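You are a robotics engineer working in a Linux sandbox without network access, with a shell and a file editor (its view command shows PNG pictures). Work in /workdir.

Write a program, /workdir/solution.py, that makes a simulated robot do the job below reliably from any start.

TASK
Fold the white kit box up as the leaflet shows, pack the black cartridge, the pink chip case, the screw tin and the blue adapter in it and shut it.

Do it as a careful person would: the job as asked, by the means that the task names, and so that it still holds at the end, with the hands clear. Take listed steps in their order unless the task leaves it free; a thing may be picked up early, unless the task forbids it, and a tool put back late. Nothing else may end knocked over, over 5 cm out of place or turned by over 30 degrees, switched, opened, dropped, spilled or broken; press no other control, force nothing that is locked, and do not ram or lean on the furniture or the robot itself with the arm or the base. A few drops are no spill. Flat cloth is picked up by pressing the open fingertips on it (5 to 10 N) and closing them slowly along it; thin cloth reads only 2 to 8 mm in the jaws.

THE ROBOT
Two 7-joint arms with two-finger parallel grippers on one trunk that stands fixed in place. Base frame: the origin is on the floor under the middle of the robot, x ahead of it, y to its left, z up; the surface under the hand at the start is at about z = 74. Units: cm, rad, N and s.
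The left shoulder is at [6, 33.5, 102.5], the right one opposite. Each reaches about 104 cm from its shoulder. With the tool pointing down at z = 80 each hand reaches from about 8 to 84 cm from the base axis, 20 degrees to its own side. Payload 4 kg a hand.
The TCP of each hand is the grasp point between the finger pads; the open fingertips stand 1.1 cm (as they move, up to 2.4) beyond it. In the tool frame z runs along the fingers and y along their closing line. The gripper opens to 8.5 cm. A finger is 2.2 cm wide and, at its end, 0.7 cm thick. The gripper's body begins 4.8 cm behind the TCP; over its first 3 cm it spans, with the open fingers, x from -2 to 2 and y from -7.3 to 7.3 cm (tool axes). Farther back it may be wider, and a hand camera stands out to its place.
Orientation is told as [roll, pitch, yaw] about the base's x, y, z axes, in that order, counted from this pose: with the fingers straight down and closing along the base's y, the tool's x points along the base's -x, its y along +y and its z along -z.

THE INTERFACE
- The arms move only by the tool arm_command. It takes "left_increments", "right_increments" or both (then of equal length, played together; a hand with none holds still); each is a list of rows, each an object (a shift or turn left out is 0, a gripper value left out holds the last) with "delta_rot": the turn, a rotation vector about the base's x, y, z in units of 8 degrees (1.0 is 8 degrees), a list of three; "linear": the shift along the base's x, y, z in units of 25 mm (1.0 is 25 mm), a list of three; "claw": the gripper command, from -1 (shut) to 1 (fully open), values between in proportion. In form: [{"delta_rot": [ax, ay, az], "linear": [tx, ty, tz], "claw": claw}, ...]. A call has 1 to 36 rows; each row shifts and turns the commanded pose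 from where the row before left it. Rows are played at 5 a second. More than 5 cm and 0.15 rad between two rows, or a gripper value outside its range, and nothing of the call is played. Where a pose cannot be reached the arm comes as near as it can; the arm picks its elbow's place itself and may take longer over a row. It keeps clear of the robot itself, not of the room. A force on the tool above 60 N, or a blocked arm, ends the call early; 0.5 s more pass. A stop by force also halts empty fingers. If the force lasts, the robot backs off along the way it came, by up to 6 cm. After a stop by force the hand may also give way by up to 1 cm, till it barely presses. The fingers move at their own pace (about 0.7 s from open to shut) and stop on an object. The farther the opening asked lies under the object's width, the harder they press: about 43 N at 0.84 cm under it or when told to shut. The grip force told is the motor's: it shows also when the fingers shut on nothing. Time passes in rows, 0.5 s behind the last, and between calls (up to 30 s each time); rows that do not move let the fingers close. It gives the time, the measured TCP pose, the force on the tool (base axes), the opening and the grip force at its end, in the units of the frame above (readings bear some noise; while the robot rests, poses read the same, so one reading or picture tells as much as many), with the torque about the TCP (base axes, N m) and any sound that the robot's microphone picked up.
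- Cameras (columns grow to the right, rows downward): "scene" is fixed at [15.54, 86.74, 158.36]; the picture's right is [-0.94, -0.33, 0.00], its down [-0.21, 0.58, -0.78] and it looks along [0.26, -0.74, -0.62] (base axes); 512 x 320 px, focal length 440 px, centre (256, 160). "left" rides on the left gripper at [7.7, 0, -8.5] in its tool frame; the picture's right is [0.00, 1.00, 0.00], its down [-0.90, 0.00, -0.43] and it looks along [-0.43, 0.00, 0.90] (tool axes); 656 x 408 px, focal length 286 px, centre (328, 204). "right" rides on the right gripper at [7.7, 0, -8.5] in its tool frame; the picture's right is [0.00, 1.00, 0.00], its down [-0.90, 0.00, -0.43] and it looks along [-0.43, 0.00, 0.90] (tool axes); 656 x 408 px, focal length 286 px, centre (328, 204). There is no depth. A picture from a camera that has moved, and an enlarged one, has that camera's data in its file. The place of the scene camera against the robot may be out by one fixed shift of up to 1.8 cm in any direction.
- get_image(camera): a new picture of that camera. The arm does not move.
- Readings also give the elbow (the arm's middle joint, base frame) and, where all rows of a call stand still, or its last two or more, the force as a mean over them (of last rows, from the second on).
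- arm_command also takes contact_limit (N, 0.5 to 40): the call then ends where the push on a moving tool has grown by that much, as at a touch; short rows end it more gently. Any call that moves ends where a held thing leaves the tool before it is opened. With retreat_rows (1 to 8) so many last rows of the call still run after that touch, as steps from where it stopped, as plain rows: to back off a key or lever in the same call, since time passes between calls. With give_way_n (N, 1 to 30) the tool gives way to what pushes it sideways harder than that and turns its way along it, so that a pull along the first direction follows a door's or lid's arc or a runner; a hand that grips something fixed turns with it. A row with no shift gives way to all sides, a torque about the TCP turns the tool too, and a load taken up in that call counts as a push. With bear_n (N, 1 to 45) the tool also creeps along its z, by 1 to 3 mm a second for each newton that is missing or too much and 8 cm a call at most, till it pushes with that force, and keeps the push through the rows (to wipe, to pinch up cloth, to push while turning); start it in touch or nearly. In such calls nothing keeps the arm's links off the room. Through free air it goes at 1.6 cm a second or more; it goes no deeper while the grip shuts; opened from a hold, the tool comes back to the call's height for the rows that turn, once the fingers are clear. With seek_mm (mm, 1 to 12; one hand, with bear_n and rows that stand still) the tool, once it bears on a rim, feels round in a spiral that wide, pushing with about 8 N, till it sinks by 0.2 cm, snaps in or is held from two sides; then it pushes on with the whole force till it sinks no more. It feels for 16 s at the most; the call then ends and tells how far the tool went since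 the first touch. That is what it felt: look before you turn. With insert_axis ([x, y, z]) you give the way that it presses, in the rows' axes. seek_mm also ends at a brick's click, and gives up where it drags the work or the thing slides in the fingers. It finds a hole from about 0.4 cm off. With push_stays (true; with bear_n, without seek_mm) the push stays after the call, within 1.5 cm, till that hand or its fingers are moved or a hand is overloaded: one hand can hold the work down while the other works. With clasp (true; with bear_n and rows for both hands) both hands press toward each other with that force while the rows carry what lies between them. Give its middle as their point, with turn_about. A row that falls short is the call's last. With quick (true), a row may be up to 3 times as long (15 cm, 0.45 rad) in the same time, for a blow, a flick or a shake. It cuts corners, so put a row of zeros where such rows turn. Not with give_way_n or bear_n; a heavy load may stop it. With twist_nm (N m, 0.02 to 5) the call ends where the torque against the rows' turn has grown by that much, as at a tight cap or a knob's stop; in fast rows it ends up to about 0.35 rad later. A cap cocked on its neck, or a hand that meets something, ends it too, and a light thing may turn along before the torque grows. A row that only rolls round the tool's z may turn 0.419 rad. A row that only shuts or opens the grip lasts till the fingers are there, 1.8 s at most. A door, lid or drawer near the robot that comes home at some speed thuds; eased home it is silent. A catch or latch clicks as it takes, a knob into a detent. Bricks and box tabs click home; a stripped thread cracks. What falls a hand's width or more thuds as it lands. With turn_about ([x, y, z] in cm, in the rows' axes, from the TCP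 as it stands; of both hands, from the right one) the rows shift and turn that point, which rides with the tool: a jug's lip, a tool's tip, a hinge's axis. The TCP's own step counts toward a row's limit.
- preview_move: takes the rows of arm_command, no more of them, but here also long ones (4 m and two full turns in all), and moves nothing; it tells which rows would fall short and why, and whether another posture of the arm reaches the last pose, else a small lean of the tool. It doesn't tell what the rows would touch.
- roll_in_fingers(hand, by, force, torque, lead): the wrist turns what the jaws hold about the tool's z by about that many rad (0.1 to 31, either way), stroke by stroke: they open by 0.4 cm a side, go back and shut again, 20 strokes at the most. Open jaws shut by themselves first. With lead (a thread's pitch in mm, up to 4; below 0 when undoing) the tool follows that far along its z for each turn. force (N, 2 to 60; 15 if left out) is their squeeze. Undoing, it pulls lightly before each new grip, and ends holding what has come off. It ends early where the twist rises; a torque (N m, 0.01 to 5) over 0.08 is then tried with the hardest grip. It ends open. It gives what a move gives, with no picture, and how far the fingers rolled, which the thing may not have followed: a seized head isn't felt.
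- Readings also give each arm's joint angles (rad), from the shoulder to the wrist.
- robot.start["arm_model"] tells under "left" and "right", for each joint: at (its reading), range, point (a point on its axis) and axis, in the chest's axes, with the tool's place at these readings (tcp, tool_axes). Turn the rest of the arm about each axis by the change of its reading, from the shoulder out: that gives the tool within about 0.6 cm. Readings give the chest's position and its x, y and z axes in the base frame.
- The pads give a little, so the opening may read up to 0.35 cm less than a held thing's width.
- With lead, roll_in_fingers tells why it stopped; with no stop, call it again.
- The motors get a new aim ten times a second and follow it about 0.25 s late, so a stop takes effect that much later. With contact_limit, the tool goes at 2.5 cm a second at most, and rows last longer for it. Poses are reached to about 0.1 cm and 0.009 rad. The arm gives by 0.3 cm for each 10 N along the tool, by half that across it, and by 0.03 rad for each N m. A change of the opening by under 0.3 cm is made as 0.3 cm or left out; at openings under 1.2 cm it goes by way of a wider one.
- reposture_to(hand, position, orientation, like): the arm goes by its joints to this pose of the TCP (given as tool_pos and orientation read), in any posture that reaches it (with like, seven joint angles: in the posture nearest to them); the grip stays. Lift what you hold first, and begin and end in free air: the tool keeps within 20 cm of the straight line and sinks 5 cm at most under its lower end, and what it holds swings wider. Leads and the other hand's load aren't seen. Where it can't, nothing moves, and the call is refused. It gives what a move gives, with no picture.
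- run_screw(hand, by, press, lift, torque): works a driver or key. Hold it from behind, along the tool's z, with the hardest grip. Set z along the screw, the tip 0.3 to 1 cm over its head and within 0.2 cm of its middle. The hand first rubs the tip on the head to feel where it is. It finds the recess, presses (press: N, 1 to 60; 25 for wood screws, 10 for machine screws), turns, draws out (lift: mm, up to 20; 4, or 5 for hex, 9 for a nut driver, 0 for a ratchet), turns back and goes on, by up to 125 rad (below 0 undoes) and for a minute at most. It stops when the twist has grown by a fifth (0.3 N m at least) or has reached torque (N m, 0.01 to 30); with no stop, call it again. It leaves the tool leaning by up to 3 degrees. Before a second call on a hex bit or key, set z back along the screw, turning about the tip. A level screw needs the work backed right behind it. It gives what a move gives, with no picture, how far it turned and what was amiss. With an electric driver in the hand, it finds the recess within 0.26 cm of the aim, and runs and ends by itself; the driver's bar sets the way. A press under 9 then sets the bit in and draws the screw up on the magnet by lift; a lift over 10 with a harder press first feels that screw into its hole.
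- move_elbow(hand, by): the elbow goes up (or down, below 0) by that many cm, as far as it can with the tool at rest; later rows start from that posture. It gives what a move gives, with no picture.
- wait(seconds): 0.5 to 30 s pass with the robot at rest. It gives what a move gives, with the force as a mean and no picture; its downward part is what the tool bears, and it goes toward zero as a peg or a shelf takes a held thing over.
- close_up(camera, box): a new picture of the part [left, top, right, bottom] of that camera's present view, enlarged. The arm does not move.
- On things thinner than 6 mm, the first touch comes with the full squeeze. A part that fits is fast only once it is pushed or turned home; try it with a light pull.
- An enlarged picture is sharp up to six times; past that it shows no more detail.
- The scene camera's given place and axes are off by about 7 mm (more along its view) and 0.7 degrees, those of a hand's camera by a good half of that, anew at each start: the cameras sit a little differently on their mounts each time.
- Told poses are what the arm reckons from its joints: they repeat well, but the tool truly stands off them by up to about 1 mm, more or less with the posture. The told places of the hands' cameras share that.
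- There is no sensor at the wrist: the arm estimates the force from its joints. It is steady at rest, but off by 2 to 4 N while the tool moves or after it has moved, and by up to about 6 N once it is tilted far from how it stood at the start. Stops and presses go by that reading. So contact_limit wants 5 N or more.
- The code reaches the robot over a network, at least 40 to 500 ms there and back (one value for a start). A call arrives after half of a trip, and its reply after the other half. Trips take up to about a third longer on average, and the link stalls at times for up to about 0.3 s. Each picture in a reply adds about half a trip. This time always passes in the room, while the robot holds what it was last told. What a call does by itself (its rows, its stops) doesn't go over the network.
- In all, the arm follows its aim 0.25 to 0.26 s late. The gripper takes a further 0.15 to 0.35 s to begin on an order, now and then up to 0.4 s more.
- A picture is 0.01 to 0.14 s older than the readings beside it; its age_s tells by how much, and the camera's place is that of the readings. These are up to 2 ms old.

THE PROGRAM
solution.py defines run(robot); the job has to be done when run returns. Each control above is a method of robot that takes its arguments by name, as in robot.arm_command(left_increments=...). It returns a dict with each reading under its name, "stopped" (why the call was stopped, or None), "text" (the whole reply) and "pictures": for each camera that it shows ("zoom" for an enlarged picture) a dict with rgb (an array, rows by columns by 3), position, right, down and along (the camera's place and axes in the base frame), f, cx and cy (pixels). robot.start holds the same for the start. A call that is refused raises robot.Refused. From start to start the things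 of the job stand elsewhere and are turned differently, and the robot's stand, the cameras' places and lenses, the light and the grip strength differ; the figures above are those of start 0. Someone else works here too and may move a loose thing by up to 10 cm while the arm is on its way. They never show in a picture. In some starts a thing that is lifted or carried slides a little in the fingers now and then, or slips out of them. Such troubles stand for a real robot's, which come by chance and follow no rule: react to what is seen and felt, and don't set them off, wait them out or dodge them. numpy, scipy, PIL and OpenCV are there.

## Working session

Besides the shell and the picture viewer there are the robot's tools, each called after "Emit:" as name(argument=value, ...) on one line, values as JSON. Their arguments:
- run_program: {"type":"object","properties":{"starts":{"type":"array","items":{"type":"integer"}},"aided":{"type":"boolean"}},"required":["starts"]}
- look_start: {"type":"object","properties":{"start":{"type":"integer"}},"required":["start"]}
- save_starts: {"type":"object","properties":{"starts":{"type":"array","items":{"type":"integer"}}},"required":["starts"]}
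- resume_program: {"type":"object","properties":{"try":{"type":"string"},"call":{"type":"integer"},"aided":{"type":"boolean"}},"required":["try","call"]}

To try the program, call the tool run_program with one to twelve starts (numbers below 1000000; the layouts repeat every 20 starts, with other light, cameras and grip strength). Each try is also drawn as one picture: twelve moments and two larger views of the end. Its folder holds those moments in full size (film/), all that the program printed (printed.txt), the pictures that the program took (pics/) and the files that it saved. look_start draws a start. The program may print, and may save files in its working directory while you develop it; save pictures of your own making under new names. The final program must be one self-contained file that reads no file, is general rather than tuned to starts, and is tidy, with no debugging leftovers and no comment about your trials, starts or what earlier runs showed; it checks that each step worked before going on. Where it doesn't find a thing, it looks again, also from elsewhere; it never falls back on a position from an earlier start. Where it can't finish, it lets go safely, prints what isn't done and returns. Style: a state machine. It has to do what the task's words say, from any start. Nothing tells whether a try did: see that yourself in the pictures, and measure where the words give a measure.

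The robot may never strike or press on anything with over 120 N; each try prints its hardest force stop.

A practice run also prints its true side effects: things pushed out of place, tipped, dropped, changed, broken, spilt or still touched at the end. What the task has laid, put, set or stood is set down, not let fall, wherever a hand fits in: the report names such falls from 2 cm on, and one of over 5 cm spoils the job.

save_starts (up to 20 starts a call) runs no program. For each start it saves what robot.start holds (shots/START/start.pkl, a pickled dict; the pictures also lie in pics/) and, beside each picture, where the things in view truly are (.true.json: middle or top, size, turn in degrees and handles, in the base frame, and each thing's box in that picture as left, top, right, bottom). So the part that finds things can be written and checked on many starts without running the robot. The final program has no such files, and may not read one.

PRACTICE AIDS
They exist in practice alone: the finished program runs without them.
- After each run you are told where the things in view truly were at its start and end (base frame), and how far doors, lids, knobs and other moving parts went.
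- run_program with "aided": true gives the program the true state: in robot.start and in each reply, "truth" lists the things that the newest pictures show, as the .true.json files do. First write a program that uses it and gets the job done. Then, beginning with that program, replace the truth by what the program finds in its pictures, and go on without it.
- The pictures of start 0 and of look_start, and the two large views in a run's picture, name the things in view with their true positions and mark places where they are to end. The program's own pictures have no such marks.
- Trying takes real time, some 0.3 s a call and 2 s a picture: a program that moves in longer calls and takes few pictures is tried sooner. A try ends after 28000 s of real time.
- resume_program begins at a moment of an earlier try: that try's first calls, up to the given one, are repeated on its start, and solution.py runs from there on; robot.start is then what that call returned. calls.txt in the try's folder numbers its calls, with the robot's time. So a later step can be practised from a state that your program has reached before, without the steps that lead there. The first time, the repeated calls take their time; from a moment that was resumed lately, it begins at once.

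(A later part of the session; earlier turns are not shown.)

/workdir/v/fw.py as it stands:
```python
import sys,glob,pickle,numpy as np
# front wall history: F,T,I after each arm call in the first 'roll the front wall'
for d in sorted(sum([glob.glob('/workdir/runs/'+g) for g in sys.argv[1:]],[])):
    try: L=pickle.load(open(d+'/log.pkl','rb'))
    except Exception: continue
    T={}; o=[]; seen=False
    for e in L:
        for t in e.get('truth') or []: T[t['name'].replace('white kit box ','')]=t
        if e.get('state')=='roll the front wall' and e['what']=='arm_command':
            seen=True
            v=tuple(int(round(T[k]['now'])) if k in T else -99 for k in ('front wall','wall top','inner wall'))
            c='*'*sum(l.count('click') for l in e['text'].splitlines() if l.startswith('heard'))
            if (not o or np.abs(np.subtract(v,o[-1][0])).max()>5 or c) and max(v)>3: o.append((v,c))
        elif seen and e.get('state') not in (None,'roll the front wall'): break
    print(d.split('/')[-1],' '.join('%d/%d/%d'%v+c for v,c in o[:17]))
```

Emit:
run_program(starts=[46,52,49,54,41,53,59,45], aided=true)

```text
start 46: the program ran to its end; ended at 676 s after 329 calls; force stops 0; side effects: none; picture: runs/063_start46/film.png
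truly, at the start (base frame, cm): white kit box middle [41.1, 6.1, 74.2], turned 16.0 degrees; black cartridge middle [61.6, 12.4, 74.9], turned 52.0 degrees; white kit box inside top [41.1, 6.3, 74.3], turned 16.0 degrees; pink chip case middle [57.3, 26.7, 75.0], turned 61.0 degrees; screw tin middle [68.5, -22.0, 75.0], turned -26.0 degrees; blue adapter middle [51.5, -30.3, 74.8], turned 10.0 degrees; white kit box right lid wing middle [45.4, 27.0, 74.1], turned to 0.0 degrees (shut 90.0, open 0.0); white kit box right back ear middle [48.9, 18.2, 74.2], turned to 0.0 degrees (shut 90.0, open 0.0); white kit box lid middle [36.1, 24.0, 74.1], turned to 0.1 degrees (shut 90.0, open 0.0); white kit box back wall middle [38.5, 15.3, 74.2], turned to -0.1 degrees (shut 90.0, open 0.0); white kit box right side middle [51.5, 9.1, 74.2], turned to -0.0 degrees (shut 90.0, open 0.0); white kit box lid flap middle [33.7, 32.3, 74.1], turned to 0.0 degrees (shut 90.0, open 0.0); joystick cover middle [49.5, -43.0, 76.3], turned -88.0 degrees; white kit box inner wall middle [45.1, -7.8, 74.2], turned to 0.0 degrees (shut 90.0, open 0.0); fire button middle [37.5, -39.5, 75.4], turned -90.0 degrees; white kit box wall top middle [44.4, -5.5, 74.2], turned to 0.0 degrees (shut 90.0, open 0.0)
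truly, at the end (base frame, cm): white kit box inside top [42.4, 5.3, 74.3], turned 17.0 degrees; white kit box wall top middle [44.6, -1.7, 78.5], turned to 86.7 degrees (shut 90.0, open 0.0); white kit box inner wall middle [44.5, -1.3, 76.4], turned to 92.4 degrees (shut 90.0, open 0.0); white kit box front wall middle [44.7, -2.0, 76.3], turned to 89.3 degrees (shut 90.0, open 0.0); white kit box lid middle [42.3, 5.6, 78.2], turned to 92.6 degrees (shut 90.0, open 0.0); white kit box lid flap middle [44.4, -1.0, 76.2], turned to 87.6 degrees (shut 90.0, open 0.0); white kit box back wall middle [40.3, 12.2, 76.3], turned to 89.7 degrees (shut 90.0, open 0.0); white kit box left lid wing middle [34.6, 3.0, 76.5], turned to 92.7 degrees (shut 90.0, open 0.0); white kit box right lid wing middle [50.1, 7.8, 76.5], turned to 95.4 degrees (shut 90.0, open 0.0); white kit box left side middle [34.2, 2.5, 76.3], turned to 89.3 degrees (shut 90.0, open 0.0); white kit box right side middle [50.8, 7.7, 76.3], turned to 89.3 degrees (shut 90.0, open 0.0); nylon spacer middle [56.1, 46.7, 74.7], turned -90.0 degrees; joystick cover middle [49.5, -43.0, 76.3], turned -88.0 degrees
truly, parts that move: white kit box right lid wing turns from 90 (shut) to 0 (open) degrees: 0 at the start, 0 to 167.7 on the way, 95.4 at the end; white kit box right back ear turns from 90 (shut) to 0 (open) degrees: 0 at the start, -19.3 to 143.8 on the way, 89.5 at the end; white kit box lid turns from 90 (shut) to 0 (open) degrees: 0.1 at the start, -0.1 to 92.6 on the way, 92.6 at the end; white kit box back wall turns from 90 (shut) to 0 (open) degrees: -0.1 at the start, -0.1 to 91 on the way, 89.7 at the end; white kit box right side turns from 90 (shut) to 0 (open) degrees: -0 at the start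, -0 to 143.1 on the way, 89.3 at the end; white kit box lid flap turns from 90 (shut) to 0 (open) degrees: 0 at the start, 0 to 108.3 on the way, 87.6 at the end; white kit box inner wall turns from 90 (shut) to 0 (open) degrees: 0 at the start, 0 to 108.4 on the way, 92.4 at the end; white kit box wall top turns from 90 (shut) to 0 (open) degrees: 0 at the start, 0 to 98.3 on the way, 86.7 at the end
The box is folded, packed and shut.
calls 329 clock 675.2

start 52: the program ran to its end; ended at 852 s after 396 calls; force stops 0; side effects: none; picture: runs/063_start52/film.png
truly, at the start (base frame, cm): white kit box middle [45.1, 3.5, 74.2], turned 9.0 degrees; black cartridge middle [68.0, 25.1, 74.9], turned 120.0 degrees; white kit box inside top [45.1, 3.6, 74.3], turned 9.0 degrees; pink chip case middle [60.6, 10.4, 75.0], turned 120.0 degrees; screw tin middle [64.7, -28.9, 75.0], turned 20.0 degrees; blue adapter middle [62.9, -13.9, 74.8], turned -59.0 degrees; white kit box right lid wing middle [51.8, 23.7, 74.1], turned to 0.0 degrees (shut 90.0, open 0.0); white kit box lid middle [42.2, 21.8, 74.1], turned to 0.1 degrees (shut 90.0, open 0.0); white kit box right back ear middle [54.3, 14.6, 74.2], turned to 0.0 degrees (shut 90.0, open 0.0); white kit box back wall middle [43.6, 12.9, 74.2], turned to -0.1 degrees (shut 90.0, open 0.0); white kit box lid flap middle [40.8, 30.3, 74.1], turned to 0.0 degrees (shut 90.0, open 0.0); white kit box inner wall middle [47.4, -10.9, 74.2], turned to 0.0 degrees (shut 90.0, open 0.0); joystick cover middle [49.5, -43.0, 76.3], turned -88.0 degrees; white kit box wall top middle [47.0, -8.5, 74.2], turned to 0.0 degrees (shut 90.0, open 0.0); fire button middle [37.5, -39.5, 75.4], turned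 -90.0 degrees; white kit box front wall middle [46.6, -6.0, 74.2], turned to -0.0 degrees (shut 90.0, open 0.0)
truly, at the end (base frame, cm): white kit box middle [41.6, -8.7, 74.1], turned -12.0 degrees; white kit box inside top [41.6, -8.5, 74.3], turned -12.0 degrees; white kit box wall top middle [40.2, -15.7, 78.5], turned to 82.5 degrees (shut 90.0, open 0.0); white kit box inner wall middle [40.2, -15.3, 76.4], turned to 96.5 degrees (shut 90.0, open 0.0); white kit box front wall middle [40.1, -16.0, 76.3], turned to 89.4 degrees (shut 90.0, open 0.0); white kit box lid flap middle [40.3, -14.9, 76.3], turned to 88.2 degrees (shut 90.0, open 0.0); white kit box lid middle [41.7, -8.2, 78.2], turned to 92.0 degrees (shut 90.0, open 0.0); white kit box back wall middle [43.1, -1.4, 76.3], turned to 89.9 degrees (shut 90.0, open 0.0); white kit box left lid wing middle [33.7, -6.8, 76.6], turned to 91.6 degrees (shut 90.0, open 0.0); white kit box right lid wing middle [49.6, -10.1, 76.6], turned to 94.7 degrees (shut 90.0, open 0.0); white kit box left side middle [33.1, -7.0, 76.3], turned to 89.3 degrees (shut 90.0, open 0.0); white kit box right side middle [50.1, -10.5, 76.3], turned to 89.3 degrees (shut 90.0, open 0.0); fire button middle [37.5, -39.5, 75.4], turned -90.0 degrees; joystick cover middle [49.5, -43.0, 76.3], turned -88.0 degrees; fire button middle [37.5, -45.9, 75.4], turned -90.0 degrees; leaflet middle [84.0, 2.6, 87.3], turned -92.0 degrees
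truly, parts that move: white kit box right lid wing turns from 90 (shut) to 0 (open) degrees: 0 at the start, 0 to 166.7 on the way, 94.7 at the end; white kit box lid turns from 90 (shut) to 0 (open) degrees: 0.1 at the start, -0.1 to 92 on the way, 92 at the end; white kit box right back ear turns from 90 (shut) to 0 (open) degrees: 0 at the start, -17.9 to 146.3 on the way, 89.5 at the end; white kit box back wall turns from 90 (shut) to 0 (open) degrees: -0.1 at the start, -0.3 to 91.1 on the way, 89.9 at the end; white kit box lid flap turns from 90 (shut) to 0 (open) degrees: 0 at the start, 0 to 108.1 on the way, 88.2 at the end; white kit box inner wall turns from 90 (shut) to 0 (open) degrees: 0 at the start, -0.9 to 106 on the way, 96.5 at the end; white kit box wall top turns from 90 (shut) to 0 (open) degrees: 0 at the start, 0 to 92.6 on the way, 82.5 at the end; white kit box front wall turns from 90 (shut) to 0 (open) degrees: -0 at the start, -0.1 to 90.6 on the way, 89.4 at the end
The box is folded, packed and shut.
calls 396 clock 851.0

start 49: the program ran to its end; ended at 947 s after 390 calls; force stops 5, the hardest at 62 N; side effects: none; picture: runs/063_start49/film.png
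truly, at the start (base frame, cm): white kit box middle [37.9, -13.0, 74.1], turned -102.0 degrees; black cartridge middle [34.7, 15.0, 74.9], turned -150.0 degrees; white kit box inside top [38.0, -13.1, 74.3], turned -102.0 degrees; pink chip case middle [55.5, 3.3, 75.0], turned -135.0 degrees; screw tin middle [51.9, -35.4, 75.0], turned -144.0 degrees; blue adapter middle [29.5, -32.4, 74.8], turned 1.0 degrees; joystick cover middle [44.5, -48.0, 76.3], turned -88.0 degrees; white kit box right back ear middle [44.8, -25.6, 74.1], turned to 0.0 degrees (shut 90.0, open 0.0); white kit box right lid wing middle [54.2, -26.7, 74.1], turned to 0.0 degrees (shut 90.0, open 0.0); fire button middle [32.5, -44.5, 75.4], turned -90.0 degrees; fire button middle [32.5, -50.9, 75.4], turned -90.0 degrees; white kit box right side middle [35.5, -23.6, 74.1], turned to 0.0 degrees (shut 90.0, open 0.0); white kit box back wall middle [47.2, -15.1, 74.1], turned to -0.0 degrees (shut 90.0, open 0.0); white kit box lid middle [56.1, -17.0, 74.1], turned to 0.0 degrees (shut 90.0, open 0.0); white kit box left back ear middle [49.5, -4.5, 74.1], turned to 0.0 degrees (shut 90.0, open 0.0); joystick ball middle [30.5, -57.5, 75.6], turned -90.0 degrees
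truly, at the end (base frame, cm): white kit box middle [43.1, -16.6, 74.1], turned -105.0 degrees; black cartridge middle [34.7, 15.0, 74.9], turned -150.0 degrees; white kit box inside top [43.2, -16.6, 74.3], turned -105.0 degrees; pink chip case middle [55.5, 3.3, 75.0], turned -135.0 degrees; screw tin middle [51.9, -35.4, 75.0], turned -144.0 degrees; blue adapter middle [29.5, -32.4, 74.8], turned 1.0 degrees; white kit box right back ear middle [47.6, -28.6, 76.9], turned to 78.9 degrees (shut 90.0, open 0.0); white kit box left back ear middle [53.1, -8.6, 76.9], turned to 79.9 degrees (shut 90.0, open 0.0); white kit box back wall middle [52.3, -19.1, 74.2], turned to 0.0 degrees (shut 90.0, open 0.0); white kit box lid middle [61.0, -21.5, 74.2], turned to -0.0 degrees (shut 90.0, open 0.0); white kit box right lid wing middle [58.7, -31.1, 74.2], turned to 0.8 degrees (shut 90.0, open 0.0); white kit box left lid wing middle [63.9, -12.1, 74.2], turned to 0.1 degrees (shut 90.0, open 0.0); white kit box inner wall middle [37.3, -15.0, 78.7], turned to 76.5 degrees (shut 90.0, open 0.0); white kit box lid flap middle [69.3, -23.8, 74.1], turned to -0.0 degrees (shut 90.0, open 0.0); white kit box wall top middle [35.2, -14.4, 78.7], turned to 34.0 degrees (shut 90.0, open 0.0); white kit box right side middle [40.2, -27.0, 74.5], turned to 9.3 degrees (shut 90.0, open 0.0)
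truly, parts that move: white kit box right back ear turns from 90 (shut) to 0 (open) degrees: 0 at the start, -25.5 to 144.4 on the way, 78.9 at the end; white kit box right lid wing turns from 90 (shut) to 0 (open) degrees: 0 at the start, 0 to 0.8 on the way, 0.8 at the end; white kit box right side turns from 90 (shut) to 0 (open) degrees: 0 at the start, -0.1 to 145.3 on the way, 9.3 at the end; white kit box back wall turns from 90 (shut) to 0 (open) degrees: -0 at the start, -0 to 2.5 on the way, 0 at the end; white kit box lid turns from 90 (shut) to 0 (open) degrees: 0 at the start, -0.9 to 0 on the way, -0 at the end; white kit box left back ear turns from 90 (shut) to 0 (open) degrees: 0 at the start, -27.9 to 146.2 on the way, 79.9 at the end; white kit box right front ear turns from 90 (shut) to 0 (open) degrees: -0 at the start, -25.5 to 169.4 on the way, 101.6 at the end; white kit box front wall turns from 90 (shut) to 0 (open) degrees: -0 at the start, -0.2 to 132.6 on the way, 78.1 at the end
roll the front wall: a move was stopped (stopped in row 6 (left hand): the force on the tool passed its limit at 62 N (the readings are from after the stop); the commanded pose is now the measured one)
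fold a side: a move was stopped (stopped in row 5 (right hand): the force on the tool passed its limit at 60 N (the readings are from after the stop); the commanded pose is now the measured one)
fold a side: a move was stopped (stopped in row 19 (left hand): the arm was blocked; the commanded pose is now the measured one)
fold a side: a move was stopped (stopped in row 5 (right hand): the force on the tool passed its limit at 60 N (the readings are from after the stop); the commanded pose is now the measured one)
fold a side: a move was stopped (stopped in row 4 (right hand): the force on the tool passed its limit at 60 N (the readings are from after the stop); the commanded pose is now the measured one)
fold a side: a move was stopped (stopped in row 8 (right hand): the force on the tool passed its limit at 60 N (the readings are from after the stop); the commanded pose is now the measured one)
Not done: gave up at 'fold a side'. The next step would be to fold a side; not packed: black cartridge, pink chip case, screw tin, blue adapter; the lid is not shut.
calls 390 clock 946.5

start 54: the program ran to its end; ended at 688 s after 298 calls; force stops 0; side effects: none; picture: runs/063_start54/film.png
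truly, at the start (base frame, cm): white kit box middle [51.9, -6.9, 74.1], turned -73.0 degrees; black cartridge middle [68.3, 19.9, 74.9], turned 141.0 degrees; white kit box inside top [52.1, -6.9, 74.3], turned -73.0 degrees; pink chip case middle [42.7, 12.7, 75.0], turned -37.0 degrees; screw tin middle [65.4, -38.7, 75.0], turned 109.0 degrees; blue adapter middle [57.7, -29.5, 74.8], turned -96.0 degrees; white kit box left back ear middle [57.8, 6.2, 74.1], turned to 0.0 degrees (shut 90.0, open 0.0); white kit box left side middle [48.7, 3.4, 74.1], turned to 0.0 degrees (shut 90.0, open 0.0); white kit box left lid wing middle [67.0, 8.1, 74.1], turned to 0.0 degrees (shut 90.0, open 0.0); white kit box right front ear middle [45.8, -20.1, 74.1], turned to -0.0 degrees (shut 90.0, open 0.0); white kit box left front ear middle [39.4, 0.5, 74.1], turned to -0.0 degrees (shut 90.0, open 0.0); white kit box back wall middle [61.1, -4.0, 74.1], turned to -0.0 degrees (shut 90.0, open 0.0); white kit box right side middle [55.2, -17.2, 74.1], turned to 0.0 degrees (shut 90.0, open 0.0); white kit box lid middle [69.7, -1.3, 74.1], turned to 0.0 degrees (shut 90.0, open 0.0); fire button middle [42.5, -44.5, 75.4], turned -90.0 degrees; white kit box front wall middle [42.8, -9.8, 74.1], turned to -0.0 degrees (shut 90.0, open 0.0)
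truly, at the end (base frame, cm): white kit box middle [54.0, -6.3, 74.1], turned -75.0 degrees; black cartridge middle [68.3, 19.9, 74.9], turned 141.0 degrees; white kit box inside top [54.2, -6.3, 74.3], turned -75.0 degrees; pink chip case middle [42.7, 12.7, 75.0], turned -37.0 degrees; screw tin middle [65.4, -38.7, 75.0], turned 109.0 degrees; blue adapter middle [57.7, -29.5, 74.8], turned -96.0 degrees; white kit box inner wall middle [47.6, -8.1, 79.2], turned to 70.4 degrees (shut 90.0, open 0.0); white kit box wall top middle [45.5, -8.6, 78.5], turned to 29.2 degrees (shut 90.0, open 0.0); white kit box left side middle [51.3, 3.6, 75.5], turned to 39.5 degrees (shut 90.0, open 0.0); white kit box front wall middle [46.2, -8.5, 76.2], turned to 70.3 degrees (shut 90.0, open 0.0); white kit box left back ear middle [58.9, 4.2, 77.4], turned to 79.0 degrees (shut 90.0, open 0.0); white kit box right back ear middle [63.8, -13.7, 77.2], turned to 79.2 degrees (shut 90.0, open 0.0); white kit box left front ear middle [41.8, 1.1, 75.4], turned to -3.5 degrees (shut 90.0, open 0.0); white kit box right side middle [56.8, -16.6, 75.0], turned to 22.1 degrees (shut 90.0, open 0.0); white kit box right front ear middle [47.5, -18.7, 76.1], turned to 25.9 degrees (shut 90.0, open 0.0); white kit box back wall middle [63.2, -3.8, 74.1], turned to -0.0 degrees (shut 90.0, open 0.0)
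truly, parts that move: white kit box left back ear turns from 90 (shut) to 0 (open) degrees: 0 at the start, -24.5 to 143.5 on the way, 79 at the end; white kit box left side turns from 90 (shut) to 0 (open) degrees: 0 at the start, 0 to 144.9 on the way, 39.5 at the end; white kit box left lid wing turns from 90 (shut) to 0 (open) degrees: 0 at the start, 0 to 0 on the way, 0 at the end; white kit box right front ear turns from 90 (shut) to 0 (open) degrees: -0 at the start, -22.6 to 153.8 on the way, 25.9 at the end; white kit box left front ear turns from 90 (shut) to 0 (open) degrees: -0 at the start, -47.9 to 153.8 on the way, -3.5 at the end; white kit box back wall turns from 90 (shut) to 0 (open) degrees: -0 at the start, -0 to 5.1 on the way, -0 at the end; white kit box right side turns from 90 (shut) to 0 (open) degrees: 0 at the start, 0 to 144.2 on the way, 22.1 at the end; white kit box lid turns from 90 (shut) to 0 (open) degrees: 0 at the start, -0.2 to 0 on the way, -0.2 at the end
Not done: gave up at 'fold a side'. The next step would be to fold a side; not packed: black cartridge, pink chip case, screw tin, blue adapter; the lid is not shut.
calls 298 clock 688.1

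start 41: the program ran to its end; ended at 676 s after 278 calls; force stops 1, the hardest at 63 N; side effects: none; picture: runs/063_start41/film.png
truly, at the start (base frame, cm): white kit box middle [48.1, 2.3, 74.1], turned -125.0 degrees; black cartridge middle [74.3, 20.2, 74.9], turned 146.0 degrees; white kit box inside top [48.2, 2.2, 74.3], turned -125.0 degrees; pink chip case middle [52.9, 23.6, 75.0], turned -84.0 degrees; screw tin middle [49.2, -18.5, 75.0], turned 178.0 degrees; blue adapter middle [41.7, -22.3, 74.8], turned -99.0 degrees; joystick cover middle [54.5, -38.0, 76.3], turned -88.0 degrees; fire button middle [42.5, -34.5, 75.4], turned -90.0 degrees; white kit box left front ear middle [46.2, 16.7, 74.1], turned to -0.0 degrees (shut 90.0, open 0.0); white kit box right lid wing middle [58.0, -16.5, 74.1], turned to 0.0 degrees (shut 90.0, open 0.0); white kit box right back ear middle [49.8, -12.0, 74.1], turned to 0.0 degrees (shut 90.0, open 0.0); white kit box left side middle [54.2, 11.2, 74.1], turned to 0.0 degrees (shut 90.0, open 0.0); fire button middle [42.5, -40.9, 75.4], turned -90.0 degrees; white kit box right side middle [41.9, -6.6, 74.1], turned to 0.0 degrees (shut 90.0, open 0.0); white kit box wall top middle [38.1, 9.1, 74.1], turned to -0.0 degrees (shut 90.0, open 0.0); white kit box inner wall middle [36.1, 10.5, 74.1], turned to 0.0 degrees (shut 90.0, open 0.0)
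truly, at the end (base frame, cm): white kit box middle [49.7, 3.4, 74.1], turned -125.0 degrees; black cartridge middle [74.3, 20.2, 74.9], turned 146.0 degrees; white kit box inside top [49.9, 3.3, 74.3], turned -125.0 degrees; pink chip case middle [52.9, 23.6, 75.0], turned -84.0 degrees; screw tin middle [49.2, -18.5, 75.0], turned 178.0 degrees; blue adapter middle [41.7, -22.3, 74.8], turned -99.0 degrees; white kit box inner wall middle [41.7, 9.1, 78.7], turned to 69.5 degrees (shut 90.0, open 0.0); white kit box wall top middle [40.6, 9.8, 76.9], turned to 29.9 degrees (shut 90.0, open 0.0); white kit box left back ear middle [59.7, 4.5, 76.6], turned to 78.9 degrees (shut 90.0, open 0.0); white kit box right back ear middle [52.1, -6.2, 76.6], turned to 80.7 degrees (shut 90.0, open 0.0); white kit box back wall middle [57.6, -2.1, 74.2], turned to 0.1 degrees (shut 90.0, open 0.0); white kit box front wall middle [42.2, 8.7, 75.4], turned to 33.9 degrees (shut 90.0, open 0.0); white kit box right side middle [44.6, -3.9, 76.3], turned to 83.2 degrees (shut 90.0, open 0.0); white kit box left side middle [54.9, 10.7, 76.3], turned to 82.1 degrees (shut 90.0, open 0.0); white kit box right front ear middle [40.3, 2.5, 76.6], turned to 88.2 degrees (shut 90.0, open 0.0); white kit box left front ear middle [47.5, 12.7, 76.6], turned to 88.3 degrees (shut 90.0, open 0.0)
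truly, parts that move: white kit box left front ear turns from 90 (shut) to 0 (open) degrees: -0 at the start, -19.4 to 166.1 on the way, 88.3 at the end; white kit box right lid wing turns from 90 (shut) to 0 (open) degrees: 0 at the start, 0 to 0 on the way, 0 at the end; white kit box right back ear turns from 90 (shut) to 0 (open) degrees: 0 at the start, -25.3 to 146.1 on the way, 80.7 at the end; white kit box left side turns from 90 (shut) to 0 (open) degrees: 0 at the start, 0 to 143.1 on the way, 82.1 at the end; white kit box right side turns from 90 (shut) to 0 (open) degrees: 0 at the start, 0 to 145.2 on the way, 83.2 at the end; white kit box wall top turns from 90 (shut) to 0 (open) degrees: -0 at the start, -0 to 57.4 on the way, 29.9 at the end; white kit box inner wall turns from 90 (shut) to 0 (open) degrees: 0 at the start, -0.5 to 124.6 on the way, 69.5 at the end; white kit box front wall turns from 90 (shut) to 0 (open) degrees: -0 at the start, -0.2 to 104.4 on the way, 33.9 at the end
roll the front wall: a move was stopped (stopped in row 3 (left hand): the force on the tool passed its limit at 63 N (the readings are from after the stop); the commanded pose is now the measured one)
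Not done: gave up at 'roll the front wall'. The next step would be to roll the front wall; not packed: black cartridge, pink chip case, screw tin, blue adapter; the lid is not shut.
calls 278 clock 675.8

start 53: the program ran to its end; ended at 654 s after 300 calls; force stops 0; side effects: none; picture: runs/063_start53/film.png
truly, at the start (base frame, cm): white kit box middle [49.2, -6.2, 74.2], turned -99.0 degrees; black cartridge middle [55.7, 14.3, 74.9], turned 17.0 degrees; white kit box inside top [49.4, -6.2, 74.3], turned -99.0 degrees; pink chip case middle [72.9, 12.9, 75.0], turned -172.0 degrees; screw tin middle [36.5, -34.1, 75.0], turned 98.0 degrees; blue adapter middle [48.4, -27.1, 74.8], turned -58.0 degrees; joystick cover middle [49.5, -48.0, 76.3], turned -88.0 degrees; white kit box right back ear middle [56.8, -18.4, 74.2], turned to 0.0 degrees (shut 90.0, open 0.0); white kit box right side middle [47.5, -16.8, 74.2], turned to -0.0 degrees (shut 90.0, open 0.0); fire button middle [37.5, -44.5, 75.4], turned -90.0 degrees; white kit box right lid wing middle [66.3, -19.0, 74.1], turned to 0.0 degrees (shut 90.0, open 0.0); white kit box left front ear middle [41.4, 6.1, 74.2], turned to -0.0 degrees (shut 90.0, open 0.0); white kit box left side middle [51.0, 4.5, 74.2], turned to -0.0 degrees (shut 90.0, open 0.0); fire button middle [37.5, -50.9, 75.4], turned -90.0 degrees; white kit box right front ear middle [37.8, -15.2, 74.2], turned to -0.0 degrees (shut 90.0, open 0.0); white kit box front wall middle [39.8, -4.6, 74.2], turned to -0.0 degrees (shut 90.0, open 0.0)
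truly, at the end (base frame, cm): white kit box middle [50.0, -4.0, 74.2], turned -116.0 degrees; black cartridge middle [57.0, 15.3, 74.9], turned 16.0 degrees; white kit box inside top [50.1, -4.1, 74.3], turned -116.0 degrees; pink chip case middle [72.9, 12.9, 75.0], turned -172.0 degrees; screw tin middle [36.5, -34.1, 75.0], turned 98.0 degrees; blue adapter middle [48.4, -27.1, 74.8], turned -58.0 degrees; white kit box inner wall middle [44.2, -1.2, 79.1], turned to 70.9 degrees (shut 90.0, open 0.0); white kit box wall top middle [42.2, -0.2, 78.6], turned to 31.1 degrees (shut 90.0, open 0.0); white kit box left side middle [54.5, 5.3, 75.5], turned to 39.9 degrees (shut 90.0, open 0.0); white kit box left back ear middle [60.6, 0.6, 77.4], turned to 79.0 degrees (shut 90.0, open 0.0); white kit box front wall middle [42.7, -0.4, 76.2], turned to 72.6 degrees (shut 90.0, open 0.0); white kit box right back ear middle [52.4, -16.0, 77.2], turned to 79.3 degrees (shut 90.0, open 0.0); white kit box left front ear middle [45.8, 9.7, 75.4], turned to -3.5 degrees (shut 90.0, open 0.0); white kit box right side middle [45.3, -13.5, 75.0], turned to 22.9 degrees (shut 90.0, open 0.0); white kit box back wall middle [58.6, -8.2, 74.2], turned to -0.0 degrees (shut 90.0, open 0.0); white kit box right front ear middle [36.9, -8.9, 76.1], turned to 25.7 degrees (shut 90.0, open 0.0)
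truly, parts that move: white kit box right back ear turns from 90 (shut) to 0 (open) degrees: 0 at the start, -27.9 to 144.2 on the way, 79.3 at the end; white kit box right side turns from 90 (shut) to 0 (open) degrees: -0 at the start, -0 to 146.5 on the way, 22.9 at the end; white kit box right lid wing turns from 90 (shut) to 0 (open) degrees: 0 at the start, 0 to 0 on the way, 0 at the end; white kit box left front ear turns from 90 (shut) to 0 (open) degrees: -0 at the start, -48.1 to 152.3 on the way, -3.5 at the end; white kit box left side turns from 90 (shut) to 0 (open) degrees: -0 at the start, -0 to 145.4 on the way, 39.9 at the end; white kit box right front ear turns from 90 (shut) to 0 (open) degrees: -0 at the start, -27.9 to 152.3 on the way, 25.7 at the end; white kit box front wall turns from 90 (shut) to 0 (open) degrees: -0 at the start, -0.1 to 142.3 on the way, 72.6 at the end; white kit box wall top turns from 90 (shut) to 0 (open) degrees: 0 at the start, -0.2 to 58.3 on the way, 31.1 at the end
Not done: gave up at 'fold a side'. The next step would be to fold a side; not packed: black cartridge, pink chip case, screw tin, blue adapter; the lid is not shut.
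calls 300 clock 654.0

start 59: the program ran to its end; ended at 732 s after 315 calls; force stops 3, the hardest at 62 N; side effects: none; picture: runs/063_start59/film.png
truly, at the start (base frame, cm): white kit box middle [39.9, -13.1, 74.1], turned -98.0 degrees; black cartridge middle [59.0, 5.6, 74.9], turned -141.0 degrees; white kit box inside top [40.1, -13.1, 74.3], turned -98.0 degrees; pink chip case middle [50.0, 11.2, 75.0], turned 54.0 degrees; screw tin middle [32.8, -34.4, 75.0], turned 178.0 degrees; blue adapter middle [50.9, -36.3, 74.8], turned -17.0 degrees; joystick cover middle [44.5, -53.0, 76.3], turned -88.0 degrees; white kit box left side middle [41.5, -2.4, 74.1], turned to 0.0 degrees (shut 90.0, open 0.0); white kit box left back ear middle [50.9, -3.8, 74.1], turned to 0.0 degrees (shut 90.0, open 0.0); white kit box right back ear middle [47.8, -25.1, 74.1], turned to 0.0 degrees (shut 90.0, open 0.0); white kit box right lid wing middle [57.2, -25.5, 74.1], turned to 0.0 degrees (shut 90.0, open 0.0); white kit box left front ear middle [31.8, -1.0, 74.1], turned to -0.0 degrees (shut 90.0, open 0.0); white kit box right side middle [38.4, -23.8, 74.1], turned to 0.0 degrees (shut 90.0, open 0.0); white kit box left lid wing middle [60.1, -6.1, 74.1], turned to 0.0 degrees (shut 90.0, open 0.0); white kit box back wall middle [49.4, -14.4, 74.1], turned to -0.0 degrees (shut 90.0, open 0.0); white kit box front wall middle [30.5, -11.7, 74.1], turned to -0.0 degrees (shut 90.0, open 0.0)
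truly, at the end (base frame, cm): white kit box middle [42.5, -7.7, 74.1], turned -89.0 degrees; black cartridge middle [59.3, 8.0, 74.9], turned -133.0 degrees; white kit box inside top [42.7, -7.7, 74.3], turned -89.0 degrees; pink chip case middle [50.0, 11.2, 75.0], turned 54.0 degrees; screw tin middle [32.8, -34.4, 75.0], turned 178.0 degrees; blue adapter middle [50.9, -36.3, 74.8], turned -17.0 degrees; white kit box right back ear middle [50.2, -15.3, 77.2], turned to 78.3 degrees (shut 90.0, open 0.0); white kit box right lid wing middle [61.5, -17.3, 74.2], turned to 0.1 degrees (shut 90.0, open 0.0); white kit box right side middle [42.6, -17.4, 76.0], turned to 60.0 degrees (shut 90.0, open 0.0); white kit box back wall middle [52.1, -7.6, 74.1], turned to -0.0 degrees (shut 90.0, open 0.0); white kit box lid middle [61.1, -7.5, 74.2], turned to 0.0 degrees (shut 90.0, open 0.0); white kit box right front ear middle [36.0, -15.2, 77.3], turned to 99.4 degrees (shut 90.0, open 0.0); nylon spacer middle [51.1, 36.7, 74.7], turned -90.0 degrees; white kit box left back ear middle [49.9, -0.1, 77.2], turned to 80.0 degrees (shut 90.0, open 0.0); white kit box inner wall middle [35.7, -7.8, 79.6], turned to 62.8 degrees (shut 90.0, open 0.0); white kit box left lid wing middle [61.3, 2.3, 74.2], turned to 0.8 degrees (shut 90.0, open 0.0)
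truly, parts that move: white kit box left side turns from 90 (shut) to 0 (open) degrees: 0 at the start, 0 to 145.7 on the way, 62.8 at the end; white kit box left back ear turns from 90 (shut) to 0 (open) degrees: 0 at the start, -26.7 to 145.3 on the way, 80 at the end; white kit box right back ear turns from 90 (shut) to 0 (open) degrees: 0 at the start, -20.6 to 142.6 on the way, 78.3 at the end; white kit box right lid wing turns from 90 (shut) to 0 (open) degrees: 0 at the start, 0 to 0.1 on the way, 0.1 at the end; white kit box left front ear turns from 90 (shut) to 0 (open) degrees: -0 at the start, -26.7 to 169.3 on the way, 97 at the end; white kit box right side turns from 90 (shut) to 0 (open) degrees: 0 at the start, 0 to 143.5 on the way, 60 at the end; white kit box left lid wing turns from 90 (shut) to 0 (open) degrees: 0 at the start, 0 to 0.8 on the way, 0.8 at the end; white kit box back wall turns from 90 (shut) to 0 (open) degrees: -0 at the start, -0 to 4.1 on the way, -0 at the end
roll the front wall: a move was stopped (stopped in row 5 (left hand): the force on the tool passed its limit at 62 N (the readings are from after the stop); the commanded pose is now the measured one)
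fold a side: a move was stopped (stopped in row 5 (left hand): the force on the tool passed its limit at 60 N (the readings are from after the stop); the commanded pose is now the measured one)
fold a side: a move was stopped (stopped in row 11 (left hand): the force on the tool passed its limit at 60 N (the readings are from after the stop); the commanded pose is now the measured one)
Not done: gave up at 'fold a side'. The next step would be to fold a side; not packed: black cartridge, pink chip case, screw tin, blue adapter; the lid is not shut.
calls 315 clock 731.5

start 45: the program ran to its end; ended at 754 s after 327 calls; force stops 2, the hardest at 64 N; side effects: none; picture: runs/063_start45/film.png
truly, at the start (base frame, cm): white kit box middle [42.6, -6.8, 74.1], turned -79.0 degrees; black cartridge middle [38.6, 26.4, 74.9], turned -78.0 degrees; white kit box inside top [42.8, -6.8, 74.3], turned -79.0 degrees; pink chip case middle [54.4, 14.9, 75.0], turned 83.0 degrees; screw tin middle [51.4, -25.5, 75.0], turned 44.0 degrees; blue adapter middle [44.1, -25.9, 74.8], turned 17.0 degrees; joystick cover middle [49.5, -43.0, 76.3], turned -88.0 degrees; fire button middle [37.5, -39.5, 75.4], turned -90.0 degrees; fire button middle [37.5, -45.9, 75.4], turned -90.0 degrees; white kit box right back ear middle [54.0, -15.5, 74.1], turned to 0.0 degrees (shut 90.0, open 0.0); white kit box right side middle [44.7, -17.4, 74.1], turned to 0.0 degrees (shut 90.0, open 0.0); white kit box left back ear middle [49.8, 5.6, 74.1], turned to 0.0 degrees (shut 90.0, open 0.0); joystick ball middle [35.5, -52.5, 75.6], turned -90.0 degrees; white kit box left lid wing middle [59.2, 6.5, 74.1], turned to 0.0 degrees (shut 90.0, open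 0.0); white kit box right lid wing middle [63.0, -12.8, 74.1], turned to 0.0 degrees (shut 90.0, open 0.0); white kit box right front ear middle [35.1, -19.3, 74.1], turned to -0.0 degrees (shut 90.0, open 0.0)
truly, at the end (base frame, cm): white kit box middle [46.2, -10.2, 74.2], turned -87.0 degrees; black cartridge middle [38.6, 26.4, 74.9], turned -78.0 degrees; white kit box inside top [46.4, -10.1, 74.3], turned -87.0 degrees; pink chip case middle [54.4, 14.9, 75.0], turned 83.0 degrees; screw tin middle [55.4, -26.4, 75.0], turned 44.0 degrees; blue adapter middle [42.0, -28.3, 74.8], turned 16.0 degrees; white kit box inner wall middle [39.8, -10.6, 79.1], turned to 71.4 degrees (shut 90.0, open 0.0); white kit box wall top middle [37.6, -10.7, 78.6], turned to 31.2 degrees (shut 90.0, open 0.0); white kit box left side middle [45.6, 0.2, 75.5], turned to 39.3 degrees (shut 90.0, open 0.0); white kit box front wall middle [38.2, -10.7, 76.2], turned to 71.7 degrees (shut 90.0, open 0.0); white kit box left back ear middle [53.2, -0.9, 77.4], turned to 79.9 degrees (shut 90.0, open 0.0); white kit box right back ear middle [54.3, -19.8, 77.0], turned to 79.9 degrees (shut 90.0, open 0.0); white kit box left front ear middle [35.8, -0.4, 75.4], turned to -3.4 degrees (shut 90.0, open 0.0); white kit box right side middle [46.9, -20.9, 74.7], turned to 14.1 degrees (shut 90.0, open 0.0); white kit box right front ear middle [37.7, -21.0, 76.4], turned to 39.8 degrees (shut 90.0, open 0.0); white kit box back wall middle [55.8, -9.6, 74.2], turned to -0.0 degrees (shut 90.0, open 0.0)
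truly, parts that move: white kit box right back ear turns from 90 (shut) to 0 (open) degrees: 0 at the start, -27.9 to 145.7 on the way, 79.9 at the end; white kit box right side turns from 90 (shut) to 0 (open) degrees: 0 at the start, 0 to 146.5 on the way, 14.1 at the end; white kit box left back ear turns from 90 (shut) to 0 (open) degrees: 0 at the start, -27.9 to 144.9 on the way, 79.9 at the end; white kit box left lid wing turns from 90 (shut) to 0 (open) degrees: 0 at the start, 0 to 0.3 on the way, 0.3 at the end; white kit box right lid wing turns from 90 (shut) to 0 (open) degrees: 0 at the start, 0 to 0.1 on the way, 0.1 at the end; white kit box right front ear turns from 90 (shut) to 0 (open) degrees: -0 at the start, -27.9 to 154.8 on the way, 39.8 at the end; white kit box front wall turns from 90 (shut) to 0 (open) degrees: -0 at the start, -0.2 to 142.8 on the way, 71.7 at the end; white kit box wall top turns from 90 (shut) to 0 (open) degrees: -0 at the start, -0.3 to 57.8 on the way, 31.2 at the end
roll the front wall: a move was stopped (stopped in row 5 (right hand): the force on the tool passed its limit at 64 N (the readings are from after the stop); the commanded pose is now the measured one)
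fold a side: a move was stopped (stopped in row 9 (right hand): the force on the tool passed its limit at 60 N (the readings are from after the stop); the commanded pose is now the measured one)
Not done: gave up at 'fold a side'. The next step would be to fold a side; not packed: black cartridge, pink chip case, screw tin, blue adapter; the lid is not shut.
calls 327 clock 753.5
```

```bash
cd /workdir; python3 v/fw.py '063*' | cut -c1-200; awk '/== roll the front wall/{f=1;print;next} /^==/{if(f)exit} f' runs/063_start54/log.txt | cut -c1-130 | sed -n 8,24p;  awk '/== roll the front wall/{f=1;print;next} /^==/{if(f)exit} f' runs/063_start41/log.txt | cut -c1-130 | sed -n 8,24p
```

```text
063_start41 9/17/14 0/18/23 3/15/79 27/16/84 8/4/44 16/10/67 43/12/72 79/13/76 85/15/82 92/20/79 91/18/85
063_start45 12/13/12 0/18/19 0/9/83 0/4/41 3/7/54 11/13/76 38/14/79 72/14/81 76/14/87 91/19/109 89/27/116 90/31/122 91/44/125 91/54/124 88/44/108 91/51/124 91/57/122
063_start46 8/21/14 0/6/0 0/41/14 10/68/12 38/73/10 81/68/8 84/86/10 91/98/33 90/98/56 88/96/62 88/85/79 89/76/92 90/70/108 89/80/99** 91/86/93
063_start49 10/16/14 0/18/22 0/11/87 0/4/43 3/7/54 12/12/76 40/13/79 75/13/81 80/14/87 91/18/106 89/33/111 89/36/117 90/43/124 91/53/124 89/46/111 91/56/122 88/47/106
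063_start52 8/20/14 0/4/-1 0/27/28 11/49/30 38/55/28 80/54/25 85/64/31 87/78/59 88/93/67 88/79/88 89/71/103 90/77/102 90/82/96**
063_start53 11/14/12 0/18/17 2/14/74 28/16/81 64/16/86 69/15/96 90/19/117 90/38/119 91/47/124 91/56/123 89/48/112 91/57/122 87/45/104 91/52/123 91/58/122 85/42/99 43/32/72
063_start54 11/15/14 0/15/24 0/8/87 0/2/43 4/5/57 14/10/79 39/11/83 73/11/85 78/11/91 92/16/90 90/25/127 91/32/128 91/44/126 91/53/125 86/40/102 90/44/125 91/51/124
063_start59 12/13/12 0/19/20 0/15/73 0/4/34 5/10/49 13/16/68 42/17/69 83/16/66 88/18/75 92/17/82 90/24/120 90/32/126 91/47/125 91/56/123 89/45/115 91/57/122 89/47/110
   ~look #108 0.3s q0.85 box(52.4 -6.8 31.4) sight 
#109 L[4.5 -0.2 0.61|2 7 28] R[-17.5 -0.0 0.03|-11 -1 4] 
#110 L[4.8 -0.3 0.64|9 4 26] R[-17.2 0.0 0.02|-22 -1 8]  box(52.8 -6.8 0.1 y31)
#111 L[4.9 -0.3 0.65|8 3 26] R[-16.2 0.0 3.68|-12 -1 3]  F=11 T=15 I=14
#112 L[4.9 -0.4 0.67|2 5 28] R[-18.5 -0.0 0.07|-1 -0 2]  F=0 T=-0 I=-0
#113 L[4.9 -0.4 0.66|5 3 27] R[-17.2 -0.1 0.05|-10 -1 3] 
#114 L[5.0 -0.4 0.65|6 2 26] R[-16.1 -0.0 2.79|-22 -1 10]  T=15 I=24
#115 L[5.0 -0.4 0.65|6 2 26] R[-12.7 -0.1 4.30|-5 -3 7]  T=8 I=87
#116 L[5.0 -0.4 0.65|5 2 27] R[-10.2 -0.1 5.62|-3 -1 1]  T=2 I=43
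#117 L[5.0 -0.4 0.65|3 3 27] R[-6.2 -0.1 5.68|-1 0 1] 
#118 L[5.0 -0.4 0.65|4 3 27] R[-5.9 -0.1 5.18|-2 -2 1] 
#119 L[5.0 -0.4 0.65|4 3 27] R[-5.9 -0.1 4.34|-1 -1 1] 
#120 L[5.0 -0.4 0.66|2 3 27] R[-3.1 -0.0 2.00|-1 -1 1] 
#121 L[5.0 -0.4 0.66|-4 6 35] R[-4.0 -0.1 0.72|-1 -2 1] 
#122 L[5.0 -0.4 0.67|-7 7 36] R[-4.9 -0.0 0.72|-1 -2 0] 
#123 L[5.1 -0.5 0.65|-9 7 37] R[-5.7 -0.1 0.82|-2 -0 0] 
#124 L[5.2 -0.5 0.66|-12 6 37] R[-6.5 -0.1 0.81|-2 0 -1] 
   ~look #98 0.3s q0.82 box(48.2 2.3 -35.2) sight 
#99 L[-17.5 0.0 -0.00|-10 -0 4] R[4.6 0.1 0.54|2 -9 28] 
#100 L[-17.3 0.1 -0.01|-22 0 9] R[4.8 0.2 0.54|7 -7 26]  box(48.6 2.4 0.1 y-35)
#101 L[-16.2 0.0 3.63|-10 0 3] R[4.9 0.2 0.53|6 -6 26]  F=9 T=17 I=14
#102 L[-18.4 0.1 0.03|1 -1 0] R[4.9 0.3 0.54|-0 -8 27]  F=0 T=2 I=-0
#103 L[-17.2 0.1 -0.04|-10 -2 3] R[4.9 0.3 0.53|4 -6 26] 
#104 L[-16.2 0.1 2.75|-19 0 10] R[4.9 0.3 0.53|5 -6 25]  T=18 I=23
#105 L[-12.8 0.1 3.99|-4 -0 2] R[5.0 0.3 0.53|4 -6 26]  F=3 T=15 I=79
#106 L[-10.3 0.1 5.52|-3 0 1] R[5.0 0.3 0.53|3 -5 26]  F=27 I=84
#107 L[-6.2 0.0 5.63|-1 -0 1] R[5.0 0.3 0.54|1 -6 26]  F=8 T=4 I=44
#108 L[-5.8 0.0 5.12|1 0 2] R[4.9 0.3 0.54|1 -6 26] 
#109 L[-5.8 0.0 4.26|1 -0 3] R[4.9 0.3 0.54|1 -6 26] 
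#110 L[-3.0 0.1 1.97|1 -1 2] R[4.9 0.3 0.54|-1 -6 27] 
#111 L[-4.1 0.0 0.67|1 -1 2] R[4.9 0.3 0.54|-7 -10 36] 
#112 L[-4.8 -0.0 0.71|1 -0 0] R[5.0 0.4 0.55|-9 -9 36] 
#113 L[-5.6 -0.0 0.78|1 -1 1] R[5.0 0.4 0.57|-12 -8 36] 
#114 L[-6.4 -0.0 0.77|2 -0 0] R[5.1 0.4 0.57|-15 -8 36]  box(49.0 2.4 0.1 y-35)
```

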